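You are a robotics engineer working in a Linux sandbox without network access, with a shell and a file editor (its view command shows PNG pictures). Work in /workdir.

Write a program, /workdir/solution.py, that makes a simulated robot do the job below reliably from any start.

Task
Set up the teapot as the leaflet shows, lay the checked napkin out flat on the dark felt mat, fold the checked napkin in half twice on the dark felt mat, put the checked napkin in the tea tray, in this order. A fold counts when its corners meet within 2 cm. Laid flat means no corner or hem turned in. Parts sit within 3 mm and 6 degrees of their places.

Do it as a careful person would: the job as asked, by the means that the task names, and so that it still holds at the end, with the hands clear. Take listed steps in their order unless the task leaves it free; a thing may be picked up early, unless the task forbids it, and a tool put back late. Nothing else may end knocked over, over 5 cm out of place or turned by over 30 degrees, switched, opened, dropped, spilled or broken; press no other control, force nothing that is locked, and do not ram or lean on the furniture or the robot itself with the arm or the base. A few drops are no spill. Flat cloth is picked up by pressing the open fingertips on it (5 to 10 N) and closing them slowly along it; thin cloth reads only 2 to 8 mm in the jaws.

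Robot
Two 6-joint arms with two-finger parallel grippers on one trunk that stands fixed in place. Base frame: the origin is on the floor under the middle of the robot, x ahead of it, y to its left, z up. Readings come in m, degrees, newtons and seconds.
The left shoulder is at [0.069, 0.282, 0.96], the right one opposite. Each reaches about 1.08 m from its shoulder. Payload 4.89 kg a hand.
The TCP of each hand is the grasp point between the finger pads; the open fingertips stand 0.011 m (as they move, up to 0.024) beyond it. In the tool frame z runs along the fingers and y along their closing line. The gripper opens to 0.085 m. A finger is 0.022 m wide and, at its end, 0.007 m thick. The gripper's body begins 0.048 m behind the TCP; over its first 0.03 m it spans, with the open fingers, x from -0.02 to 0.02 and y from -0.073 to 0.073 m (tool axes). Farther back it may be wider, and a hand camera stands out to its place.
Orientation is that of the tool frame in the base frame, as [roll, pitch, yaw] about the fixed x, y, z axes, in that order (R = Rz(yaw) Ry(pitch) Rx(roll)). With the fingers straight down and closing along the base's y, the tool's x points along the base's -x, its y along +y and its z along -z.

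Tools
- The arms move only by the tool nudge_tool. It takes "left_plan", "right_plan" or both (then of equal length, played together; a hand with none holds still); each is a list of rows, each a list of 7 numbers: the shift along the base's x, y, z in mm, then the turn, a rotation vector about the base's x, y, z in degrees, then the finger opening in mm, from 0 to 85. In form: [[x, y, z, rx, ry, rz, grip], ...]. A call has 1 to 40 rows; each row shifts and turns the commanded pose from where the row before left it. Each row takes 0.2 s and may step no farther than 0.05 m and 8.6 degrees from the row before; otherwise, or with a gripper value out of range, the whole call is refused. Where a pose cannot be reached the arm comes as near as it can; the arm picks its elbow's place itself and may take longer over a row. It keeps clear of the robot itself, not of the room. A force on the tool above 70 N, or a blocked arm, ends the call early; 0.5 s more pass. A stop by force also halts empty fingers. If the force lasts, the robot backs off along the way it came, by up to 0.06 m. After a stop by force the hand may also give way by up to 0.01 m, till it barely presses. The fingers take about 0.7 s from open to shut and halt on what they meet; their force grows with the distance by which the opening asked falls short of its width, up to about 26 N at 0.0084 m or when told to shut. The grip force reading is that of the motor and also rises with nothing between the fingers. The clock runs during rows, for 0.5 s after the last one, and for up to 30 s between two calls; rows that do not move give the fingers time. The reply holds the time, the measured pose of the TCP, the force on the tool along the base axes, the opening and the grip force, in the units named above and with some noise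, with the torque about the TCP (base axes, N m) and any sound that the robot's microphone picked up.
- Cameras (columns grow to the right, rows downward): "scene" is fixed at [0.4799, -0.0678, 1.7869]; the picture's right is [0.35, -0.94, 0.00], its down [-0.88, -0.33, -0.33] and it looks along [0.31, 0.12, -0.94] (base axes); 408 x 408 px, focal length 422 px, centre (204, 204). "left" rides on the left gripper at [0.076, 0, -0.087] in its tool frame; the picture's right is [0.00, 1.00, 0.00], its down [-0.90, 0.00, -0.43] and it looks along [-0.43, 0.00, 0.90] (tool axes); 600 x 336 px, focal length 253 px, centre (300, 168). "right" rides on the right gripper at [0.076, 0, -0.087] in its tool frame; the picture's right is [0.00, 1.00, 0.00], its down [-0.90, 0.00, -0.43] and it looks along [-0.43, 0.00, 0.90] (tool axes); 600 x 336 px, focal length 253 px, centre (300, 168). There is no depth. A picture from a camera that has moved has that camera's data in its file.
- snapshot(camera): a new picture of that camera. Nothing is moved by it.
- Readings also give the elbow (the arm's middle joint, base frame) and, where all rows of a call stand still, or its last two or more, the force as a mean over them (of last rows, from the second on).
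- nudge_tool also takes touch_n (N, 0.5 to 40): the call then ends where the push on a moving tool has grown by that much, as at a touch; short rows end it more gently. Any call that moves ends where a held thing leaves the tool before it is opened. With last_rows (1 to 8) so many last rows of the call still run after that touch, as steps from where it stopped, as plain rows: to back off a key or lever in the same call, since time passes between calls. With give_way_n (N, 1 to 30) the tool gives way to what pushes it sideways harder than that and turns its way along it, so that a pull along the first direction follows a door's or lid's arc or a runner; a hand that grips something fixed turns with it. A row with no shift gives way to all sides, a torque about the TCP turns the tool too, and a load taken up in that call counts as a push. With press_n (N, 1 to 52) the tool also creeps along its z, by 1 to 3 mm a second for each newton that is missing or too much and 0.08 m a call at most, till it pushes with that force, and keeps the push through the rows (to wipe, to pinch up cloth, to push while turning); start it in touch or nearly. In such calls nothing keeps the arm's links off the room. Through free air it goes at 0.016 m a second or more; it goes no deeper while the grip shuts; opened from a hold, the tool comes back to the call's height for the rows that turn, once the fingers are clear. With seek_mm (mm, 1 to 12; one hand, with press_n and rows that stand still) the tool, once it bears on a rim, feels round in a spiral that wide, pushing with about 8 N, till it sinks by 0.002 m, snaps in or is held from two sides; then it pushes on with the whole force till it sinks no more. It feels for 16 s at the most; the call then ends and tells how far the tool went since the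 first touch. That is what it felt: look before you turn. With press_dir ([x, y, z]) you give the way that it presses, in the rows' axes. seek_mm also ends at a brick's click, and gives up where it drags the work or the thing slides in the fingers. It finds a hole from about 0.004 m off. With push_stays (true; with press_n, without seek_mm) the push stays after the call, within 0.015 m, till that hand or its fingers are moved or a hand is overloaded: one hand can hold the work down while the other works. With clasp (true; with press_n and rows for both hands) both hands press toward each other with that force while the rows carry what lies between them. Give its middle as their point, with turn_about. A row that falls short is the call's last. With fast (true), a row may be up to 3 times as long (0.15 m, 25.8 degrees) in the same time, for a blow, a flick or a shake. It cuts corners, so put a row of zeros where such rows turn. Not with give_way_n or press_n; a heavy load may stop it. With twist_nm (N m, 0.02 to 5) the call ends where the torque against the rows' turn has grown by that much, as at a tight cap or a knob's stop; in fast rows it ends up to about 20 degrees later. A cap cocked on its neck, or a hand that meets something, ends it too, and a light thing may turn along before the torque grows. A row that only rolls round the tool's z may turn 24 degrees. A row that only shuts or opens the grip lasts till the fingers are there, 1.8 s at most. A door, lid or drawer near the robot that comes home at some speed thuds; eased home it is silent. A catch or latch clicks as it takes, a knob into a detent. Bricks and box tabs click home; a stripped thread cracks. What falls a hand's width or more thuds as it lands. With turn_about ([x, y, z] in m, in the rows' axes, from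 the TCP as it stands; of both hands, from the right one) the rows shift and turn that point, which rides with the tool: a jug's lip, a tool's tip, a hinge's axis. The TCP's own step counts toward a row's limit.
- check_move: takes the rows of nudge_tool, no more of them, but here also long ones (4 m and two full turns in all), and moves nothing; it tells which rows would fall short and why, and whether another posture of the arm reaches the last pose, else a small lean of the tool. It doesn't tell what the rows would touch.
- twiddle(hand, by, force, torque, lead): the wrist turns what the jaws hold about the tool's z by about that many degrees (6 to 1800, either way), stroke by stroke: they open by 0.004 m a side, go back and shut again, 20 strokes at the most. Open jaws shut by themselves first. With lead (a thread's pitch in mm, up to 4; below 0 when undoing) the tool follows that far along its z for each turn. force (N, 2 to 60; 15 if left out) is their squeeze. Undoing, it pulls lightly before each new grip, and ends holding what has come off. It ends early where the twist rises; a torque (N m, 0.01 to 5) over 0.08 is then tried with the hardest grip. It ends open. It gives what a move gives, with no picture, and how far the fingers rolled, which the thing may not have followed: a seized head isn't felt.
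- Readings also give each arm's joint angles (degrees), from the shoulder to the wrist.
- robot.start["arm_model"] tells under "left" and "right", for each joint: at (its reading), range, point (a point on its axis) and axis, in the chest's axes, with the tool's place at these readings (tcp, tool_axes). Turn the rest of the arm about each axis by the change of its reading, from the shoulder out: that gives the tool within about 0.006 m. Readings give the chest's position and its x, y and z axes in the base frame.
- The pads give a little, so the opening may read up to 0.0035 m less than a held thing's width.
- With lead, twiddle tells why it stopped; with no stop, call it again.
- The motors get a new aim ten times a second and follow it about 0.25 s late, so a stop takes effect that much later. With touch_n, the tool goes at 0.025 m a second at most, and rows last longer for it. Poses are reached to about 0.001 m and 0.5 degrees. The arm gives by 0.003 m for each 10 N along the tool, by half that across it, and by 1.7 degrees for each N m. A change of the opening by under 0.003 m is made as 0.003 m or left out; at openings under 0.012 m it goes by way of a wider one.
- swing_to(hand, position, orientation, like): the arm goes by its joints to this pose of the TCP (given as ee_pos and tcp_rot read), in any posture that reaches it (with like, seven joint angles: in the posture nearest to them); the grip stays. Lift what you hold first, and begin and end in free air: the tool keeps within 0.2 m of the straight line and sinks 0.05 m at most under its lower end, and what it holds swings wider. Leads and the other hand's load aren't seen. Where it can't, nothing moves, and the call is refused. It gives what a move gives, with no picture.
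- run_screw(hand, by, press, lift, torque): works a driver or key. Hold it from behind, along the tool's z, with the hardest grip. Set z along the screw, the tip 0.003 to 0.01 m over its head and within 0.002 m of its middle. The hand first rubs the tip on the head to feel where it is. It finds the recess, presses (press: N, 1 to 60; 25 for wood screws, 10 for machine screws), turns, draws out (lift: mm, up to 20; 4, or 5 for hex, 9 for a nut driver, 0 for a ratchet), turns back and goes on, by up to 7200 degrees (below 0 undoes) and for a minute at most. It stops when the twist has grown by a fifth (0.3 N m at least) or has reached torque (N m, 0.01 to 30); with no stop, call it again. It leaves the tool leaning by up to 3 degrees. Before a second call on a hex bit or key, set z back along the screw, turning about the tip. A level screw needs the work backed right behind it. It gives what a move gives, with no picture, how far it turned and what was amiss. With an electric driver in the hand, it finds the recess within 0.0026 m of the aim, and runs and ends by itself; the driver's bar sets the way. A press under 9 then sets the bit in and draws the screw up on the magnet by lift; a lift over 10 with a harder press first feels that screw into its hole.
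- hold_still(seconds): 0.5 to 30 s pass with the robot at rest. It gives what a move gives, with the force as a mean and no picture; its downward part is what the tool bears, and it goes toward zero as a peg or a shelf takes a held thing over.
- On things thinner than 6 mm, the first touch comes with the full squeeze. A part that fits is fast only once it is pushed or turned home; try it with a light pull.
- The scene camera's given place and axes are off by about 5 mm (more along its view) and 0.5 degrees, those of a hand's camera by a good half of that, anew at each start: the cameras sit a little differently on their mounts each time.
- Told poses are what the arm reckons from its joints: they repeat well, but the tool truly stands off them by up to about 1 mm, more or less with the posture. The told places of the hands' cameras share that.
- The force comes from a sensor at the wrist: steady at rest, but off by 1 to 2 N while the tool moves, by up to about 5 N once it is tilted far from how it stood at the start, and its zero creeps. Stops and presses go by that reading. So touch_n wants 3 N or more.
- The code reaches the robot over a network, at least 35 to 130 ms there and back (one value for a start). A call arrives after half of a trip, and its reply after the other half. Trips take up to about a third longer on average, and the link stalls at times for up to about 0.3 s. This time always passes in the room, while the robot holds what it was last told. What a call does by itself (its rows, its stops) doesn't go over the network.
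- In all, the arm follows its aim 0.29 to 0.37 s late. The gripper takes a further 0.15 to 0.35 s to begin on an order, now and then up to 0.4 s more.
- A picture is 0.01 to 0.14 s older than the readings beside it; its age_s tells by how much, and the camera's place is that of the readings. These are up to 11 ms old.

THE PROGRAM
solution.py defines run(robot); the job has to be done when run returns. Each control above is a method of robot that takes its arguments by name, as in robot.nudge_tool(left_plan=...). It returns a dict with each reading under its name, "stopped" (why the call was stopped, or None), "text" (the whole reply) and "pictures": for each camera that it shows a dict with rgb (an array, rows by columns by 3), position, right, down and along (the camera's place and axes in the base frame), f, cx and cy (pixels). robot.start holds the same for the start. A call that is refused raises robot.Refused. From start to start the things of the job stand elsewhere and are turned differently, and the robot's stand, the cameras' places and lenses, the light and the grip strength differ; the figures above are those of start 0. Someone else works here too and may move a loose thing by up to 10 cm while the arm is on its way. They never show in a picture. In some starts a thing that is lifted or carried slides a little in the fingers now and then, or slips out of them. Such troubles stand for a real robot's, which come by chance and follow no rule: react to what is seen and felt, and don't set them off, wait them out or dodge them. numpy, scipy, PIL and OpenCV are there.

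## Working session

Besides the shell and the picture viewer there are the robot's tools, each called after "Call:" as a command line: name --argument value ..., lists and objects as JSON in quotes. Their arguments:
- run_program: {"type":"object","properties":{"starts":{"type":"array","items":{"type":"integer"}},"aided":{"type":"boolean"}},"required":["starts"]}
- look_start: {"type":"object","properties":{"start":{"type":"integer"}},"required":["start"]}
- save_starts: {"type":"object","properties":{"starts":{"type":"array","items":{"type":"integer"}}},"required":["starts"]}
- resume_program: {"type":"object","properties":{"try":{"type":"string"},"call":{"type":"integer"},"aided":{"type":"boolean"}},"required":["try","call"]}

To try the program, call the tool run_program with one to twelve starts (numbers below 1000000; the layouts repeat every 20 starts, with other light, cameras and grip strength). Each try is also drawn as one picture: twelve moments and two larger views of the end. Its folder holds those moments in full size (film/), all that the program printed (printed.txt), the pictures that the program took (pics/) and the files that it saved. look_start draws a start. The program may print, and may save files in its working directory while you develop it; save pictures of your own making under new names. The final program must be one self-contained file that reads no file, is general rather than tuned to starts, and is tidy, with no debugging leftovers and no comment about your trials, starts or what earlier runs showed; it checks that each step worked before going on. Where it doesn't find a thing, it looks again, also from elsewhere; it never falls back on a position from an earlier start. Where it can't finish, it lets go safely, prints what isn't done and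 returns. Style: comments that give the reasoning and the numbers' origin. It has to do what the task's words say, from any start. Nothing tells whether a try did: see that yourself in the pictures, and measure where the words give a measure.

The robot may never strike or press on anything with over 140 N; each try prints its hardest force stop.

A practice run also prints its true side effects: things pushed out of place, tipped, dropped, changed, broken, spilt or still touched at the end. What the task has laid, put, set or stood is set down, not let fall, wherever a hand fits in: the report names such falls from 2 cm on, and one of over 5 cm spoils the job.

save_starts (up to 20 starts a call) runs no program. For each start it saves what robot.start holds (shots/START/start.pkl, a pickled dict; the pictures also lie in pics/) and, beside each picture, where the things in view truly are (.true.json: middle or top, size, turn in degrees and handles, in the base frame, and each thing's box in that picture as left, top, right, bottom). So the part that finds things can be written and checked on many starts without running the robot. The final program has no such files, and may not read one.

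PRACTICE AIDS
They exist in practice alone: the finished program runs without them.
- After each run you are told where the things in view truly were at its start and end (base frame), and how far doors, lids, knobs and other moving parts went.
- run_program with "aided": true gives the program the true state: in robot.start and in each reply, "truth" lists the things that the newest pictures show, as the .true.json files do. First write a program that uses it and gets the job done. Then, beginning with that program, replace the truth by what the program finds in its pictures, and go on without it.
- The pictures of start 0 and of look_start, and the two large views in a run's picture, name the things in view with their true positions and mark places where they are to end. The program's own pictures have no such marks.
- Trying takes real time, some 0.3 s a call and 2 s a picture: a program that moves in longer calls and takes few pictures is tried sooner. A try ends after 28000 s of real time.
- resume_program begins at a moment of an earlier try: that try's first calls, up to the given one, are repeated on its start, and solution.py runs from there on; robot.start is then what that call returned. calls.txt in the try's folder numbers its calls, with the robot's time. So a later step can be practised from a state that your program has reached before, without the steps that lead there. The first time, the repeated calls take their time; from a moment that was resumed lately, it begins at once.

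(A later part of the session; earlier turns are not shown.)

```bash
cd /workdir/dev; cat p5_sheet.py; cat c26.py; cat cx.py; cat dbg.py; cat c23.py; cat e7.py
```

```text
# ---------------------------------------------------------------- seeing the napkin
# Measured on the napkin lying flat: a 278 mm square with seven stripes each way, 12 mm wide.
# The outer stripes run 14 mm from two neighbouring hems and 25 mm from the other two.

NAPKIN = 278 * MM
MARGINS = (14.3, 25.5)


class Corner:
    """A point of the outline; `inward` halves its angle. `score` (up to 1) tells how well the
    stripes there fit a true corner."""

    def __init__(self, p, inward, score=0.0):
        self.p, self.inward, self.score = p, inward, score

    @property
    def true(self):
        return self.score > 0.75


def corner_patterns(steps):
    """How red a corner is along its two hems, for each pair of margins and small errors in them."""
    def stripes(margin):
        return ramp(np.abs(wrap(steps - margin, NAPKIN / MM / 7)), 8, 4)

    patterns = []
    for a, b, off_a, off_b in itertools.product(MARGINS, MARGINS, (-2.5, 0, 2.5), (-2.5, 0, 2.5)):
        pattern = np.add.outer(stripes(a + off_a), stripes(b + off_b)).ravel()
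        patterns.append(unit(pattern - pattern.mean()))
    return np.array(patterns)


class Sheet:
    """The napkin in one picture, redrawn in 1 mm cells as seen from straight above."""

    STEPS = np.arange(3, 37, 1.5)
    PATTERNS = corner_patterns(STEPS)

    def __init__(self, view, low, high, z):
        self.view, self.low, self.z = view, np.array(low[:2]), z
        x, y = np.meshgrid(np.arange(low[0], high[0], MM), np.arange(low[1], high[1], MM), indexing="ij")
        self.grid = np.dstack([x, y])
        pixels = view.pixel(np.dstack([x, y, np.full(x.shape, z)]))
        # Tints (red, blue) against the felt: cream (0.06, -0.13), stripe (0.22, -0.14), table
        # (-0.14, -0.18), tray (0.21, -0.35). Glare washes them out, but only the cloth glares in red.
        red, blue = view.tint()
        fit = np.maximum(ramp(red - blue, 0.07, 0.19) * ramp(blue, -0.29, -0.21),
                         ramp(view.smooth[..., 0], 215, 235) * ramp(blue, -0.2, -0.12) * ramp(red, -0.08, -0.03))
        blind = cv2.dilate(view.hidden().astype(np.uint8), np.ones((5, 5)))
        self.blind = view.sample(blind, pixels) > 0
        self.red = np.clip(view.sample(red.astype(np.float32), pixels), 0.06, 0.4)
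        cloth = (view.sample(fit.astype(np.float32), pixels) > 0.5) & ~self.blind
        cloth = ndimage.binary_fill_holes(ndimage.binary_closing(ndimage.binary_opening(cloth), iterations=2))
        labels, count = ndimage.label(cloth)
        # Only the napkin has both cream and deep red in it.
        cream, crossings = (np.bincount(labels[part], minlength=count + 2)[1:] for part in (self.red < 0.12, self.red > 0.3))
        likeness = np.minimum(cream / 10, crossings)
        self.found = likeness.max() > 60
        self.mask = labels == likeness.argmax() + 1
        if self.found:
            line = max(cv2.findContours(self.mask.astype(np.uint8), cv2.RETR_EXTERNAL, cv2.CHAIN_APPROX_NONE)[0], key=len)
            run = np.r_[0, np.cumsum(np.linalg.norm(np.diff(line[:, 0], axis=0), axis=1))]
            cells = line[np.searchsorted(run, np.arange(run[-1])), 0, ::-1]  # one for each millimetre
            self.outline = self.sharpened(ndimage.gaussian_filter1d(self.points(cells), 1.0, axis=0, mode="wrap"))
            self.middle = self.points(np.argwhere(self.mask)).mean(0)
            self.share = cv2.contourArea(self.outline[:, :2].astype(np.float32)) / NAPKIN ** 2
            unseen = ndimage.binary_dilation(np.pad(self.blind[1:-1, 1:-1], 1, constant_values=True), iterations=3)
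            self.cut = unseen[tuple(cells.T)]

    def points(self, cells):
        return np.c_[self.low + cells * MM, np.full(len(cells), self.z)]

    def sharpened(self, line):
        """Blur spreads the bright cloth's tint by a pixel or two; its edge is where the colour changes fastest."""
        outward = unit(np.cross(np.roll(line, -4, 0) - np.roll(line, 4, 0), UP))
        outward *= np.sign(((line - line.mean(0)) * outward).sum())
        steps = np.arange(-6, 3.1, 0.5) * MM
        colours = self.view.sample(self.view.smooth, self.view.pixel(line[:, None] + steps[:, None] * outward[:, None]))
        slope = ndimage.uniform_filter1d(np.linalg.norm(colours[:, 4:] - colours[:, :-4], axis=2), 7, axis=0, mode="wrap")
        return line + ndimage.uniform_filter1d(steps[2:-2][slope.argmax(1)], 7, mode="wrap")[:, None] * outward

    def values(self, image, points):
        return ndimage.map_coordinates(image.astype(np.float32), ((points[..., :2] - self.low) / MM).T, order=1).T

    def corner(self, index):
        """The outline at this index, taken for a corner."""
        def stretch(way, start, end):
            return self.outline.take(index + way * np.arange(start, end), axis=0, mode="wrap")

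        point = self.outline[index]
        near = np.argwhere(self.mask & (np.linalg.norm(self.grid - point[:2], axis=2) < 35 * MM))
        best = Corner(point, unit(self.points(near).mean(0) - point))
        for length in (16, 28):  # a hem may soon vanish under another layer
            sides = [stretch(way, 4, length) for way in (-1, 1)]
            hems = [unit(side[-4:].mean(0) - side[:4].mean(0)) for side in sides]
            if abs(hems[0] @ hems[1]) > 0.45:
                continue
            back_to_tip = np.linalg.lstsq(np.c_[hems[0], -hems[1]], sides[1].mean(0) - sides[0].mean(0), rcond=None)[0]
            tip = sides[0].mean(0) + back_to_tip[0] * hems[0]
            patch = tip + MM * (self.STEPS[:, None, None] * hems[0] + self.STEPS[None, :, None] * hems[1])
            red = (self.values(self.red, patch) * self.values(self.mask, patch)).ravel()
            score = (self.PATTERNS @ unit(red - red.mean())).max() - 20 * max(apart(tip, point) - 3 * MM, 0)
            if score > max(best.score, 0.5):
                best = Corner(tip, unit(hems[0] + hems[1]), score)
        return best

    def corners(self):
        """The outline's sharp outward bends, the likeliest true corner first."""
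        back, ahead = (unit(np.roll(self.outline, way, 0) - self.outline) for way in (18, -18))
        sharp = (back * ahead).sum(1)
        peaks = (sharp == ndimage.maximum_filter1d(sharp, 21, mode="wrap")) & (sharp > -0.7)
        peaks &= self.values(self.mask, self.outline + 4 * MM * unit(back + ahead)) > 0.5
        peaks &= ~ndimage.maximum_filter1d(self.cut, 25, mode="wrap")
        return sorted(map(self.corner, np.flatnonzero(peaks)), key=lambda corner: -corner.score)

    def extreme(self, measure):
        """The corner at which `measure`, one value for each point of the outline, is greatest."""
        blunt = self.corner(int(measure.argmax()))
        return max([blunt, *(corner for corner in self.corners() if apart(corner.p, blunt.p) < 15 * MM)],
                   key=lambda corner: corner.score)

    def square(self):
        """The four corners of a napkin that lies more or less open: near left, near right, far left, far right."""
        yaw = wrap(self.box()[0].yaw, 90)
        return [self.extreme(self.outline @ toward(yaw + turn)) for turn in (135, -135, 45, -45)]

    def box(self):
        """The tightest rectangle round the outline: its frame, with x along the shorter side,
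        and its half sides."""
        middle, sides, angle = cv2.minAreaRect((self.outline[:, :2] / MM).astype(np.float32))
        return upright(at(np.array(middle) * MM, self.z), angle + 90 * (sides[0] > sides[1])), np.sort(sides) * MM / 2
def trial(n, inset, lean, span, press, lift=0.04):
    table, rig = n.table, n.rig; L, R = n.hands
    sheet = n.look(n.mat.p + (-0.015, 0.02, 0), 0.36)
    frame, half = sheet.box()
    across = frame.R[:, 0] * np.sign(frame.R[:, 0] @ toward(SLANT))
    edge = frame.p - half[0] * across
    R.grip = OPEN
    table.travel(R, tips_at(edge + 0.08 * UP, span, heading(across), lean))
    close = n.sheet(R.view(), edge, 0.12, R); seen("close", close)
    q = upright(edge, heading(across)).into(close.outline)
    q = q[(np.abs(q[:, 0]) < 0.02) & (np.abs(np.abs(q[:, 1]) - span * MM / 2 + 0.005) < 0.012)]
    print("edge", np.percentile(q[:, 0], [0, 50, 100]) / MM)
    edge = edge + np.median(q[:, 0]) * across
    pose = tips_at(at(edge + inset * MM * across, table.level[R] + 11 * MM * np.sin(np.radians(lean))), span, heading(across), lean)
    n.pinch({R: pose}, span, press=press); snap("pinched", "right")
    low = R.pose
    n.carry({R: [low.raised(lift)]}, speed=0.06); snap("up", "right")
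    n.carry({R: [low.raised(0.015)]}, speed=0.06); snap("down", "right")
    pose = tips_at(at(edge + 0.104 * across, table.level[L] + 0.01), 0, heading(-across), 20)
    L.set_grip(55)
    table.travel(L, backed(pose, 0.06).moved(0.1 * toward(90)))
    L.go(backed(pose, 0.06)); snap("b", "left")
    L.go(pose, speed=0.08, rest=1); snap("b", "left")
    rig.nudge({L: [[0] * 6 + [width] for width in range(49, 12, -6)]})
    L.grip = 0
    n.shut(L); snap("b", "left")
def run(robot):
    table, rig, L, R = begin(robot)
    n = Napkin(table); _RIG[:] = [None, rig]
    try:
        trial(n, 14, 12, 52, 4)
    except (Stuck, Setback) as e:
        print("STUCK", e)
def st(rig, label): print(label, "w %.1f %.1f" % (rig.left.opening, rig.right.opening), "gf", rig.reading["left_gripper_force"], rig.reading["right_gripper_force"], rig.reading["stopped"], "t", rig.reading["time_s"])
def pinch(table, spots, span=45, press=7, name=None, end=17, up=4.0):
    """spots: {hand: (middle point, yaw, lean, drift)}; drift: unit vector along which the hand follows one finger"""
    rig = table.rig
    if any(abs(h.grip - span) > 1 for h in spots): rig.set_grips({h: span for h in spots})
    g = {h: tips_at(at(p, table.ground(p, h) + 0.011 * abs(np.sin(np.radians(lean)))), span, yaw, lean) for h, (p, yaw, lean, _) in spots.items()}
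    for h in g:
        if not h.reaches(g[h], g[h].raised(0.06), spare=0): print("REACH", h.name, h.slack(g[h]))
    rig.go({h: [h.pose.raised(max(0, 0.83 - h.pose.p[2])), g[h].raised(0.06)] for h in g})
    rig.go({h: [g[h].raised(0.005)] for h in g}, speed=0.1, rest=1)
    rig.go({h: [g[h].raised(0.004)] for h in g}, speed=0.02)
    for h in g:
        print("off", h.name, (h.pose.p - g[h].raised(0.004).p) / MM)
        if name: shot(rig, h.name, name + "a" + h.name[0])
    ws = list(np.linspace(span, end, int(round((span - end) / 4)) + 1))
    rig.nudge({h: [[0] * 6 + [span]] * 5 + [[*(np.array(spots[h][3]) * (a - b) / 2), 0, 0, 0, b] for a, b in zip(ws, ws[1:])] + [[0] * 6 + [end]] * 3 for h in g}, press_n=press, press_dir=[0, 0, -1])
    rig.nudge({h: [[0, 0, up, 0, 0, 0, end], [0] * 6 + [end]] for h in g})
    print("F", [h.force[2] for h in g])
    rig.nudge({h: [[0] * 7] for h in g})
    for h in g:
        h.grip = 0
        if name: shot(rig, h.name, name + "b" + h.name[0])
    st(rig, "pinched")
def unpinch(table, outs, span=45, press=4, still=1.0, step=4):
    rig = table.rig
    ws = [0] + list(np.arange(13, span + 0.1, step))
    rig.nudge({h: [[0] * 7] * 4 + [[*(unit(o) * (b - a) / 2 * still), 0, 0, 0, b] for a, b in zip(ws, ws[1:])] + [[0] * 6 + [ws[-1]]] * 2 for h, o in outs.items()}, press_n=press, press_dir=[0, 0, -1])
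    for h in outs: h.grip = ws[-1]
def top_view(table, hand, point, name, h=0.2):
    hand.set_grip(85)
    hand.go(tool(at(point, 0.743 + h) + (0.02, 0, 0), 0, -12), rest=1)
    return nap(table.rig, name, hand.name)
def pair(table, frame, *P, yaw=-90, lean=0, hands=None, **kw):
    """P: (x, z, half, tilt) in the frame; left hand's yaw, the right one mirrored"""
    rig = table.rig
    def one(h, x, z, half, tilt):
        R = turned([0, -tilt, 0]) @ tool((0, 0, 0), yaw * h.side, lean).R
        return upright(at(frame.p, table.level[h]), frame.yaw) @ Pose(np.array((x, h.side * half, z)) - tip_reach(0) * R[:, 2], R)
    paths = {h: [one(h, *p) for p in P] for h in hands or rig.hands}
    for h in paths:
        if not h.reaches(*paths[h], spare=0): print("REACH", h.name, [round(h.slack(p), 3) for p in paths[h]])
    r = rig.go(paths, **kw)
    for h in paths:
        if np.linalg.norm(h.pose.p - paths[h][-1].p) > 0.004: print("SHORT", h.name, (h.pose.p - paths[h][-1].p) / MM)
    return r
def slip_out(table, hands, opening=16):
    rig = table.rig
    for h in hands: h.grip = opening
    rig.go({h: [h.pose.raised(opening / 2 * MM * abs(h.pose.R[2, 1]))] for h in hands}, rest=4)
    rig.go({h: [backed(h.pose, 0.04)] for h in hands}, speed=0.05)
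    rig.go({h: [h.pose.raised(0.06)] for h in hands})
def begin(robot):
    table = load_state(robot, "/workdir/runs/009_start1/state.pkl"); rig = table.rig
    for h in rig.hands: h.grip = min(85, round(h.opening))
    return table, rig, rig.left, rig.right
O = np.zeros(3)
def tips(h): return h.pose.out((0, 0, tip_reach(h.opening)))
class Bar:
    def __init__(self, table, hands, yaw):
        self.table, self.rig = table, table.rig
        self.frame = upright(np.mean([tips(h) for h in hands], 0), yaw)
        self.holds = {h: self.frame.inverse() @ h.pose for h in hands}
    def level(self):
        for h, p in self.holds.items():
            p.p[2] -= p.out((0, 0, tip_reach(0)))[2]
    def poses(self, h, place, P):
        return [upright(at(place.p, self.table.level[h]), place.yaw) @ Pose((x, 0, z), turned([0, -tilt, 0])) @ self.holds[h] for x, z, tilt in P]
    def go(self, place, *P, **kw):
        paths = {h: self.poses(h, place, P) for h in self.holds}
        for h in paths:
            if not h.reaches(*paths[h], spare=0): print("REACH", h.name, [round(h.slack(p), 3) for p in paths[h]])
        r = self.rig.go(paths, **kw)
        for h in paths:
            if np.linalg.norm(h.pose.p - paths[h][-1].p) > 0.004: print("SHORT", h.name, (h.pose.p - paths[h][-1].p) / MM, self.rig.reading["text"][:300])
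        return r
def clamp(table, hand, p, yaw, lean, span, z, name=None):
    hand.set_grip(span)
    g = tips_at(at(p, table.ground(p, hand) + z), 10, yaw, lean)
    hand.go(backed(g, 0.06), rest=1)
    if name: shot(table.rig, hand.name, name + "0")
    hand.go(g, speed=0.08, rest=1); print("off", (hand.pose.p - g.p) / MM)
    if name: shot(table.rig, hand.name, name + "a")
    table.rig.nudge({hand: [[0] * 6 + [w] for w in np.arange(span, 12, -6)] + [[0] * 7]}); hand.grip = 0
    if name: shot(table.rig, hand.name, name + "b")
    st(table.rig, "clamped")
def spread(t):
    K = np.array(t["own_corners"]); return max(np.linalg.norm(a - b) for a in K for b in K)


np.set_printoptions(suppress=True, precision=4, linewidth=200)
def truth_of(reply):
    out = {}
    for t in reply.get("truth") or []:
        out.setdefault(t["name"] + ("_top" if "top" in t else ""), t)
    return out
def shot(rig, cam, name):
    r = rig.robot.snapshot(camera=cam)
    cv2.imwrite(f"{name}.png", r["pictures"][cam]["rgb"][:, :, ::-1])
    import pickle
    r["last"] = {k: v for k, v in rig.reading.items() if k != "pictures"}
    pickle.dump(r, open(f"{name}.pkl", "wb"))
    return r
def state(hand, label=""):
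    r = hand.rig.reading
    n = hand.name
    print(label, n, "p", hand.pose.p, "F", r[n + "_contact_force"], "T", r[n + "_ft_torque"], "w %.1f" % hand.opening, "gf", r[n + "_gripper_force"], r.get("stopped"), "t", r["time_s"])
def note(*words):
    def f(w):
        if isinstance(w, (float, np.floating)): return round(float(w), 3)
        if isinstance(w, tuple): return " ".join(str(f(x)) for x in w)
        return w
    print(*[f(w) for w in words])
def save_state(table, name="state.pkl"):
    import pickle
    rig = table.rig
    pickle.dump(dict(start=rig.robot.start if not hasattr(rig, "start0") else rig.start0, cast=rig.cast,
                     hands={h.name: (h.mount.p, h.mount.R, h.cast, table.level[h], h.grip) for h in rig.hands},
                     place={t.name: (p.p, p.R) for t, p in table.place.items()}, shift=table.scene_shift, front=table.front), open(name, "wb"))
def load_state(robot, path):
    import pickle
    d = pickle.load(open(path, "rb"))
    class Stub: start = d["start"]
    rig = Rig(Stub); rig.robot = robot; rig.start0 = d["start"]; rig.cast = d["cast"]
    rig.reading = robot.hold_still(seconds=0.5)
    table = Table(rig)
    for h in rig.hands:
        p, R, h.cast, table.level[h], h.grip = d["hands"][h.name]; h.mount = Pose(p, R)
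    things = {t.name: t for t in (MAT, TRAY, WARMER, *PARTS)}
    table.place.update({things[n]: Pose(*v) for n, v in d["place"].items()})
    table.scene_shift, table.front = d["shift"], d["front"]
    return table
def nap(rig, label, cam="scene"):
    r = shot(rig, cam, label)
    t = truth_of(r).get("checked napkin")
    print(label, None if t is None else {k: v for k, v in t.items() if k not in ("name", "box", "corners")})
    return t
_seen = [0]
_RIG = []
_snap0 = Hand.picture
def _picture(self):
    r = self.rig.robot.snapshot(camera=self.name); _RIG[:] = [r, self.rig]
    return r["pictures"][self.name]
Hand.picture = _picture
def seen(label, sh):
    import pickle
    _seen[0] += 1; name = "%02d%s" % (_seen[0], label)
    r, rig = _RIG
    t = truth_of(r).get("checked napkin")
    v = sh.view; c = sh.middle if sh.found and label != "close" else at(sh.low + np.array(sh.mask.shape) * MM / 2, sh.z)
    half = 200 if label != "close" else 100; sc = 200 / half
    s = np.arange(-half, half, 1 / sc) * MM
    X, Y = np.meshgrid(-s, -s, indexing="ij")
    im = v.sample(v.rgb, v.pixel(np.dstack([c[0] + X, c[1] + Y, 0 * X + sh.z])))[:, :, ::-1].copy()
    def px(q): return (int((c[1] - q[1] + half * MM) / MM * sc), int((c[0] - q[0] + half * MM) / MM * sc))
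    if sh.found:
        for p, cut in zip(sh.outline[::3], sh.cut[::3]): cv2.circle(im, px(p), 0, (0, 0, 255) if cut else (255, 255, 0), -1)
        for k in sh.corners():
            col = (0, 255, 0) if k.true else (0, 255, 255)
            cv2.line(im, px(k.p), px(k.p - 0.015 * k.inward), col, 2 if k.true else 1)
            if k.score > 0.4: cv2.putText(im, "%d" % (k.score * 100), px(k.p - 0.02 * k.inward + (0, 0.015, 0)), 0, 0.45, col, 1)
    if t and "own_corners" in t:
        K = np.array(t["own_corners"])
        for k, p in enumerate(K):
            q = v.on_level(v.pixel(p), sh.z); cv2.circle(im, px(q), 7, (255, 0, 0), 1); cv2.putText(im, str(k), px(q + (-0.012, -0.008, 0)), 0, 0.4, (255, 0, 0), 1)
        D = np.linalg.norm(K[:, None] - K, axis=2) / MM
        print(name, "t", rig.reading["time_s"], "open", t["lies_open"], "top", t["top_z"], "K", (K * 1000).round().astype(int).tolist(), "near", np.sort(D, 1)[:, 1].max().round(), "all", D.max().round())
    cv2.imwrite(name + ".png", im)
    pickle.dump(dict(rgb=v.rgb, f=v.f, c=v.centre, cam=(v.camera.p, v.camera.R), grip=None if v.gripper is None else (v.gripper.p, v.gripper.R), opening=v.opening, cast=v.cast, low=sh.low, shape=sh.mask.shape, z=sh.z, t=t), open(name + ".pkl", "wb"))

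def snap(label, *cams):
    rig = _RIG[1]
    for cam in cams or ("scene",):
        _seen[0] += 1; name = "%02d%s" % (_seen[0], label)
        r = rig.robot.snapshot(camera=cam)
        im = r["pictures"][cam]["rgb"][:, :, ::-1]
        if cam == "scene": im = cv2.resize(im[90:330, 70:310], (400, 400), interpolation=cv2.INTER_CUBIC)
        else: im = im[::-1, ::-1][:, 100:500]
        cv2.imwrite(name + ".png", im)
        t = truth_of(r).get("checked napkin")
        if t and "own_corners" in t and cam == (cams or ("scene",))[0]:
            print(name, "t", rig.reading["time_s"], "open", t["lies_open"], "K", (np.array(t["own_corners"]) * 1000).round().astype(int).tolist(), "tips", [(tips(h) * 1000).round().astype(int).tolist() for h in rig.hands], "w", [round(h.opening, 1) for h in rig.hands])
def run(robot):
    table, rig, L, R = begin(robot)
    n = Napkin(table)
    try:
        n.stow(n.fold_twice(n.fold_once(n.flatten())))
    except (Stuck, Setback) as e:
        print("STUCK", e)
def run(robot):
    rig = Rig(robot); table = Table(rig); table.survey()
    try:
        TeaSet(table).set_up()
        save_state(table)
        print("TEA DONE", rig.reading["time_s"])
        Napkin(table).finish()
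        print("ALL DONE")
    except Stuck as e:
        print("STUCK", e)
    table.park()
```

```bash
cd /workdir/dev; cat p3_table.py; cat p2_things.py | head -120
```

```text
# ---------------------------------------------------------------- what stands where

PARTS = (GLASS, TEALIGHT, CROSS, POT, INFUSER, LID)  # in the leaflet's order


def note(*words):
    print(*words)


class Table:
    """Knows where things stand, finds them again, and moves the hands safely among them."""

    def __init__(self, rig):
        self.rig = rig
        self.place = {}                      # thing -> its pose when last seen
        self.level = {}                      # hand -> height of the felt as that arm reckons it
        self.scene_shift = np.zeros(3)       # what the scene camera's findings are off by
        self.front = 0.0                     # x of the table's near edge
        self.heap = np.zeros((0, 4))         # posts that enclose the napkin

    # -- surveying

    def parked(self, hand):
        """Beside and in front of the table, out of the scene camera's sight lines."""
        return tool((hand.base[0] + 0.36, hand.base[1] + hand.side * 0.03, hand.base[2] + 0.05))

    def park(self, *hands):
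        for hand in hands or self.rig.hands:
            if np.linalg.norm(hand.pose.p - self.parked(hand).p) > 0.02:
                self.travel(hand, self.parked(hand))

    def scene(self):
        view = self.rig.scene()
        view.camera = view.camera.moved(self.scene_shift)
        return view

    def survey(self):
        """Calibrates the cameras and finds mat, tray, warmer and the loose parts."""
        rig = self.rig
        rig.go({hand: [self.parked(hand)] for hand in rig.hands})
        view = self.scene()
        found = MAT.candidates(view, (0.5, -0.6), (1.1, 0.6), TABLE + MAT_THICK * MM, 1)
        if not found or found[0][1] < 0.3:
            raise Stuck("the felt mat is not to be seen")
        rough = MAT.fit(view, found[0][0], (10, 10, 0, 0, 0, 5))[0]
        rig.cast = colour_cast(view, rough)
        for hand in rig.hands:
            self.place[MAT] = self.calibrate(hand, rough)
        self.scene_shift = at(self.place[MAT].p - rough.p, 0)
        self.front = self.place[MAT].p[0] - (MAT_HALF + 35) * MM
        view = self.scene()
        middle = self.place[MAT].p
        found = TRAY.candidates(view, middle - (0.3, 0.7, 0), middle + (0.3, 0.7, 0), TABLE, 1)
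        if not found or found[0][1] < 0.3:
            raise Stuck("the tea tray is not to be seen")
        self.place[TRAY] = TRAY.fit(view, found[0][0], (10, 10, 0, 0, 0, 5))[0]
        for thing in (WARMER, *PARTS):
            self.spot(thing, view)

    def calibrate(self, hand, mat):
        """Looks at the mat from two sides: the fingers tell the camera's mount, the mat's
        edges (a 36 cm square) its place and height, the felt the colour cast."""
        pictures = [self.rig.robot.start["pictures"][hand.name]]
        for yaw, back, lean in ((-20, 0.12, 0), (-50, 0.17, 15)):
            hand.go(tool(mat.p - back * toward(hand.side * yaw) + 0.24 * UP, hand.side * yaw, lean), rest=1)
            pictures.append(hand.picture())
        hand.go(self.parked(hand))
        mount, share = camera_on_tool(pictures)
        if share > 0.5:
            hand.mount = mount
        views = [hand.view(picture) for picture in pictures[1:]]
        fits = [MAT.fit(view, mat, (15, 15, 5, 0, 0, 3), reaches=(16, 8, 4, 2, 1.5, 1.5))[0] for view in views]
        mat = upright(np.mean([fit.p for fit in fits], axis=0), fits[0].yaw)
        hand.cast = colour_cast(views[0], mat)
        self.level[hand] = mat.p[2]
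        note("cal", hand.name, share, mount.p - CAMERA.p, [f.p for f in fits], hand.cast)
        return mat

    def ground(self, xy, hand=None):
        """Height of what lies under xy: felt, tray or bare table."""
        felt = self.level[hand or self.rig.right]
        if np.all(np.abs(self.place[TRAY].into(at(xy, 0))[:2]) < TRAY_INSIDE * MM):
            return felt + (TRAY_FLOOR - MAT_THICK) * MM
        if np.all(np.abs(self.place[MAT].into(at(xy, 0))[:2]) < MAT_HALF * MM):
            return felt
        return felt - MAT_THICK * MM

    def spot(self, thing, view):
        """Looks for a thing in a scene picture, first where it last was. Tells whether it was found."""
        middle, last = self.place[MAT].p, self.place.get(thing)
        # Wood is as warm as amber glass, and the leaflet's drawings are as blue as the warmer.
        least = 0.7 if thing is GLASS else 0.45
        if last:
            for pose, score in thing.candidates(view, last.p - 0.008, last.p + 0.008, middle[2], 1):
                if score > least and abs(wrap(pose.yaw - last.yaw, 90 if thing is CROSS else 180)) * thing.turns < 10:
                    return True
        for pose, score in thing.candidates(view, middle - (0.25, 0.65, 0), middle + (0.25, 0.6, 0), middle[2], 8):
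            if score > least and (thing is not WARMER or self.ground(pose.p) > self.ground(middle)):
                self.place[thing] = upright(at(pose.p, self.ground(pose.p)), pose.yaw)
                return True
        return False

    def others(self, thing):
        return [(other, pose) for other, pose in self.place.items() if other is not thing and other.solid.any()]

    def measure(self, thing, view, near, radius, z=None):
        """The thing's exact pose in a hand's picture, searched within `radius` of `near`, or None."""
        best, best_share = None, 0.55
        for rough, score in thing.candidates(view, near - radius, near + radius, near[2] if z is None else z, 3):
            if score < 0.2 or best_share > 0.75:
                break
            for flip in (0, 180) if thing is POT else (0,):  # from afar, spout and handle look alike
                pose, share = thing.fit(view, upright(rough.p, rough.yaw + flip), (5, 5, 2, 3, 3, 5 * thing.turns),
                                        self.others(thing), reaches=(6, 4, 2.5, 1.5, 1.5))
                if share > best_share:
                    best, best_share = pose, share
        note("measure", thing.name, None if best is None else (best.p, best.yaw, best.tilt), best_share)
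        return best

    def refit(self, thing, view, pose):
        """The exact pose of a thing that is known to a few millimetres, or None if it is not there."""
        best, best_share = None, 0.45
        for shift in np.array([(0, 0, 0), (0, 0, -1), (1, 0, 0), (-1, 0, 0), (0, 1, 0), (0, -1, 0), (0, 0, 1)]) * 2.5 * MM:
            fit, share = thing.fit(view, pose, (3, 3, 3, 3, 3, 4 * thing.turns), self.others(thing),
                                   reaches=(5, 3, 2, 1.5, 1.5), start=pose.moved(shift))
            if share > best_share + 0.02:
                best, best_share = fit, share
            if best_share > 0.85:
                break
        note("refit", thing.name, None if best is None else ((best.p - pose.p) / MM, wrap(best.yaw - pose.yaw), best.tilt), best_share)
        return best

    def search(self, thing):
        """Looks the table over with the hands' cameras for a part that the scene camera does not show."""
        middle = self.place[MAT].p
        for hand, aside in ((self.rig.right, 0.0), (self.rig.right, -0.28), (self.rig.left, 0.12), (self.rig.left, 0.35)):
            for ahead in (-0.1, 0.08):
                spot = middle + (ahead, aside, 0)
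                self.travel(hand, tool(spot + (-0.05, 0, 0.17), 0, 5))
                view = hand.view()
                pose = self.measure(thing, view, spot, 0.2, self.ground(spot, hand))
                if pose:
                    self.place[thing] = pose
                    return
            self.park(hand)
        raise Stuck(f"the {thing.name} is not to be found")

    # -- keeping clear

    def posts(self, skip=()):
        return np.concatenate([self.heap, *(thing.posts_at(pose) for thing, pose in self.place.items() if thing not in skip)])

    def clearance(self, points, posts):
        """Least distance from the points to the posts, or to the leaflet that leans back
        from about 8 cm behind the mat."""
        middle = self.place[MAT].p
        leaflet = middle[0] + (MAT_HALF + 70) * MM + 0.4 * (points[:, 2] - middle[2]) - points[:, 0]
        low, high = points.min(0) - 0.1, points.max(0) + 0.1
        posts = posts[np.all((posts[:, :2] > low[:2]) & (posts[:, :2] < high[:2]), axis=1)]
        gaps = np.maximum(np.linalg.norm(points[:, None, :2] - posts[:, :2], axis=2) - posts[:, 2],
                          points[:, None, 2] - posts[:, 3])
        return min(gaps.min(initial=0.1), leaflet.min())

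    def route(self, start, via, goal, points, posts, margin):
        """Poses from start by way of `via` to goal, each raised as far as the posts ask, and those raises."""
        run = np.cumsum([0, apart(start.p, via), apart(via, goal.p) + 1e-6])
        shares = np.linspace(0, 1, int(max(run[2] / 0.015, swept_angle(start, goal) / 6, abs(start.p[2] - goal.p[2]) / 0.02)) + 2)
        poses = between(start, goal, shares)
        raises = []
        for pose, share in zip(poses, shares):
            pose.p[:2] = [np.interp(share * run[2], run, corners) for corners in zip(start.p[:2], via, goal.p[:2])]
            spots = pose.out(points)
            near = posts[np.linalg.norm(posts[:, :2] - pose.p[:2], axis=1) < 0.2 + posts[:, 2]]
            over = np.linalg.norm(spots[:, None, :2] - near[:, :2], axis=2) < near[:, 2] + margin
            raises.append((near[:, 3] + 0.6 * margin - spots[:, 2:])[over].max(initial=0))
        # The arm rounds corners, so it climbs two steps early and not much steeper than 45 degrees.
        steps = np.abs(np.subtract.outer(*[np.arange(len(poses))] * 2))
        raises = (np.array(raises) - 0.02 * np.maximum(steps - 1, 0)).max(1)
        return [pose.raised(height) for pose, height in zip(poses, raises)], raises

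    def travel(self, hand, goal, load=None, skip=(), land=True):
        """Goes to `goal` over or round what stands about; without `land` it stays above what is there.

        A load (points in the tool frame) goes slowly and by the lowest way, so that it does
        not fall far if it slips. Returns why the move stopped early, or None.
        """
        start, posts, points = hand.pose, self.posts(skip), gripper_points(hand.opening)
        vias, margin, speed = [start.p[:2]], 25 * MM, 0.22
        if load is not None:
            points, margin, speed = np.concatenate([points, load]), 14 * MM, 0.1
            middle, way = (start.p + goal.p) / 2, goal.p - start.p
            vias += [(middle + along * way + aside * unit(np.cross(UP, way)))[:2]
                     for along in (-0.5, -0.25, 0, 0.25, 0.5) for aside in (-0.18, -0.12, -0.06, 0.06, 0.12, 0.18)]

        def cost(route):
            poses, raises = route
            lengths = np.linalg.norm(np.diff([pose.p for pose in poses], axis=0), axis=1)
            beyond = min(pose.p[0] for pose in poses) < min(start.p[0], goal.p[0], self.front + 0.04) - 0.01
            return lengths @ (1 + (raises[1:] / 0.025) ** 2) + 10 * beyond + 10 * (not hand.reaches(*poses, spare=0))

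        poses, raises = min((self.route(start, via, goal, points, posts, margin) for via in vias), key=cost)
        legs = [[poses[0]]] * bool(raises[0] > 3 * MM) + [poses[1:]] + [[goal]] * bool(land and raises[-1] > 0)
        for leg in legs:
            stopped = hand.go(*leg, speed=speed)
            if stopped:
                return stopped
        return None


# ---------------------------------------------------------------- the things and how to find them
# Sizes are in mm, measured in calibrated close-ups. A thing's frame has its origin in the
# middle of its foot and z up; the pot's x runs toward its handle.

def circle(radius, z, count=24):
    angle = np.arange(count) * 2 * np.pi / count
    return np.c_[radius * np.cos(angle), radius * np.sin(angle), np.full(count, z)] * MM


def rectangle(half_x, half_y, z):
    corners = np.array([(half_x, half_y, z), (-half_x, half_y, z), (-half_x, -half_y, z), (half_x, -half_y, z)])
    return np.stack([corners, np.roll(corners, -1, axis=0)], 1) * MM


def resampled(line, step):
    line = np.array(line, float)
    run = np.r_[0, np.cumsum(np.linalg.norm(np.diff(line, axis=0), axis=1))]
    return np.stack([np.interp(np.arange(step / 2, run[-1], step), run, column) for column in line.T], 1)


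def curve(corners):
    """A smooth (r, z) line through the corners, in steps of 0.05 mm."""
    r, z = np.array(corners, float).T
    heights = np.arange(z[0], z[-1], 0.05)
    return np.c_[CubicSpline(z, r)(heights), heights]


class Thing:
    """The shape and colours of something rigid.

    section: its cut through the axis as (r, z) corners; rings: circular edges (r, z);
    flanks: curved sides as (r, z) lines from the bottom up; tubes: (x, z, radius) lines;
    bars: straight edges; probes: (points, colour, wanted) for the rough search;
    posts: (x, y, radius, top) cylinders that enclose it, for clearance checks.
    """

    def __init__(self, name, probes, posts=(), section=None, rings=(), flanks=(), tubes=(), bars=None,
                 yaws=(0.0,), grid=3.0):
        self.name, self.probes, self.rings, self.bars, self.yaws = name, probes, rings, bars, yaws
        self.grid, self.posts = grid * MM, np.array(posts).reshape(-1, 4) * MM
        self.flanks = [curve(flank) * MM for flank in flanks]
        self.tubes = [resampled(tube, 3.5) * MM for tube in tubes]
        self.solid = np.zeros((200, 140), np.uint8)  # half-millimetre cells, z by r
        if section is not None:
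            cv2.fillPoly(self.solid, [np.round(np.array(section) * 2).astype(np.int32)], 1)
            self.solid = cv2.erode(self.solid, np.ones((3, 3)))
        self.turns = len(yaws) > 1

    def posts_at(self, pose):
        feet = pose.out(self.posts[:, :3] * (1, 1, 0))
        return np.c_[feet[:, :2], self.posts[:, 2], feet[:, 2] + self.posts[:, 3]]

    def blocks(self, points, eye):
        """Which points this thing hides from the eye, all in its own frame."""
        way = points[:, None] + unit(eye - points)[:, None] * np.arange(2, 120, 1.5)[:, None] * MM
        r, z = np.hypot(way[..., 0], way[..., 1]) * 2 / MM, way[..., 2] * 2 / MM
        inside = (z >= 0) & (self.solid[np.clip(z, 0, 199).astype(int), np.minimum(r, 139).astype(int)] > 0)
        for tube in self.tubes:
            for x, height, radius in tube[::2]:
                inside |= np.linalg.norm(way - (x, 0, height), axis=-1) < radius - 1 * MM
        return inside.any(1)

    def edges(self, eye):
        """Points and tangents of the edges and silhouettes that face the eye, in its own frame."""
        found = [] if self.bars is None else [segments(self.bars, int(np.clip(apart(*self.bars[0]) / (4 * MM), 4, 40)))]
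        for radius, z in self.rings:
            points = circle(radius, z, 48)
            found.append((points, unit(np.cross(UP, points))))
        for flank in self.flanks:
            dr, dz = unit(np.gradient(flank, axis=0)).T
            cosine = (flank[:, 0] + dr * (eye[2] - flank[:, 1]) / np.maximum(dz, 1e-3)) / apart(eye, (0, 0))
            real = np.abs(cosine) < 1
            for side in (1, -1) if real.any() else ():
                angle = np.radians(heading(eye)) + side * np.arccos(cosine[real])
                out = np.c_[np.cos(angle), np.sin(angle), 0 * angle]
                points = out * flank[real, :1] + UP * flank[real, 1:]
                tangents = unit(np.cross(out * dz[real, None] - UP * dr[real, None], eye - points))
                run = np.r_[0, np.cumsum(np.linalg.norm(np.diff(points, axis=0), axis=1))]
                spaced = np.unique(run // (3 * MM), return_index=True)[1]
                found.append((points[spaced], tangents[spaced]))
        for tube in self.tubes:
            middle = np.c_[tube[:, 0], 0 * tube[:, 0], tube[:, 1]]
            along = unit(np.gradient(middle, axis=0))
            found += [(middle + side * tube[:, 2:] * unit(np.cross(along, eye - middle)), along) for side in (1, -1)]
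        points, tangents = map(np.concatenate, zip(*found))
        seen = ~self.blocks(points, eye)
        return points[seen], tangents[seen]

    def fit(self, view, pose, spread, others=(), **how):
        """fit_pose for this thing; `others` are (thing, pose) pairs that may hide parts of it."""
        def outline(now):
            points, tangents = self.edges(now.into(view.camera.p))
            seen = view.shows(now.out(points))
            for thing, place in others:
                seen &= ~thing.blocks(place.into(now.out(points)), place.into(view.camera.p))
            return points[seen], tangents[seen]

        return fit_pose(view, outline, pose, spread, **how)

    def likeness(self, view, places, R):
        """0 to 1 for each of the places: how well the colours there fit this thing."""
        score = np.ones(len(places))
        for points, colour, wanted in self.probes:
            alive = np.flatnonzero(score > 0.08)
            score[score <= 0.08] = 0
            if len(alive):
                spots = places[alive, None] + points @ R.T
                if colour == "edge":
                    pixels, normals = view.normals(spots, np.cross(UP, points) @ R.T / MM / 25)
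                    share = ramp(view.edge_strength(pixels, normals, 1.0).mean(1), 0.0, 0.6)
                else:
                    share = view.sample(view.colour(colour), view.pixel(spots)).mean(1)
                score[alive] *= share if wanted else 1 - share
        return score

    def candidates(self, view, low, high, z, count=4):
        """The likeliest upright poses with the foot at height z, between the corners low and high."""
        x, y = np.meshgrid(np.arange(low[0], high[0], self.grid), np.arange(low[1], high[1], self.grid))
```

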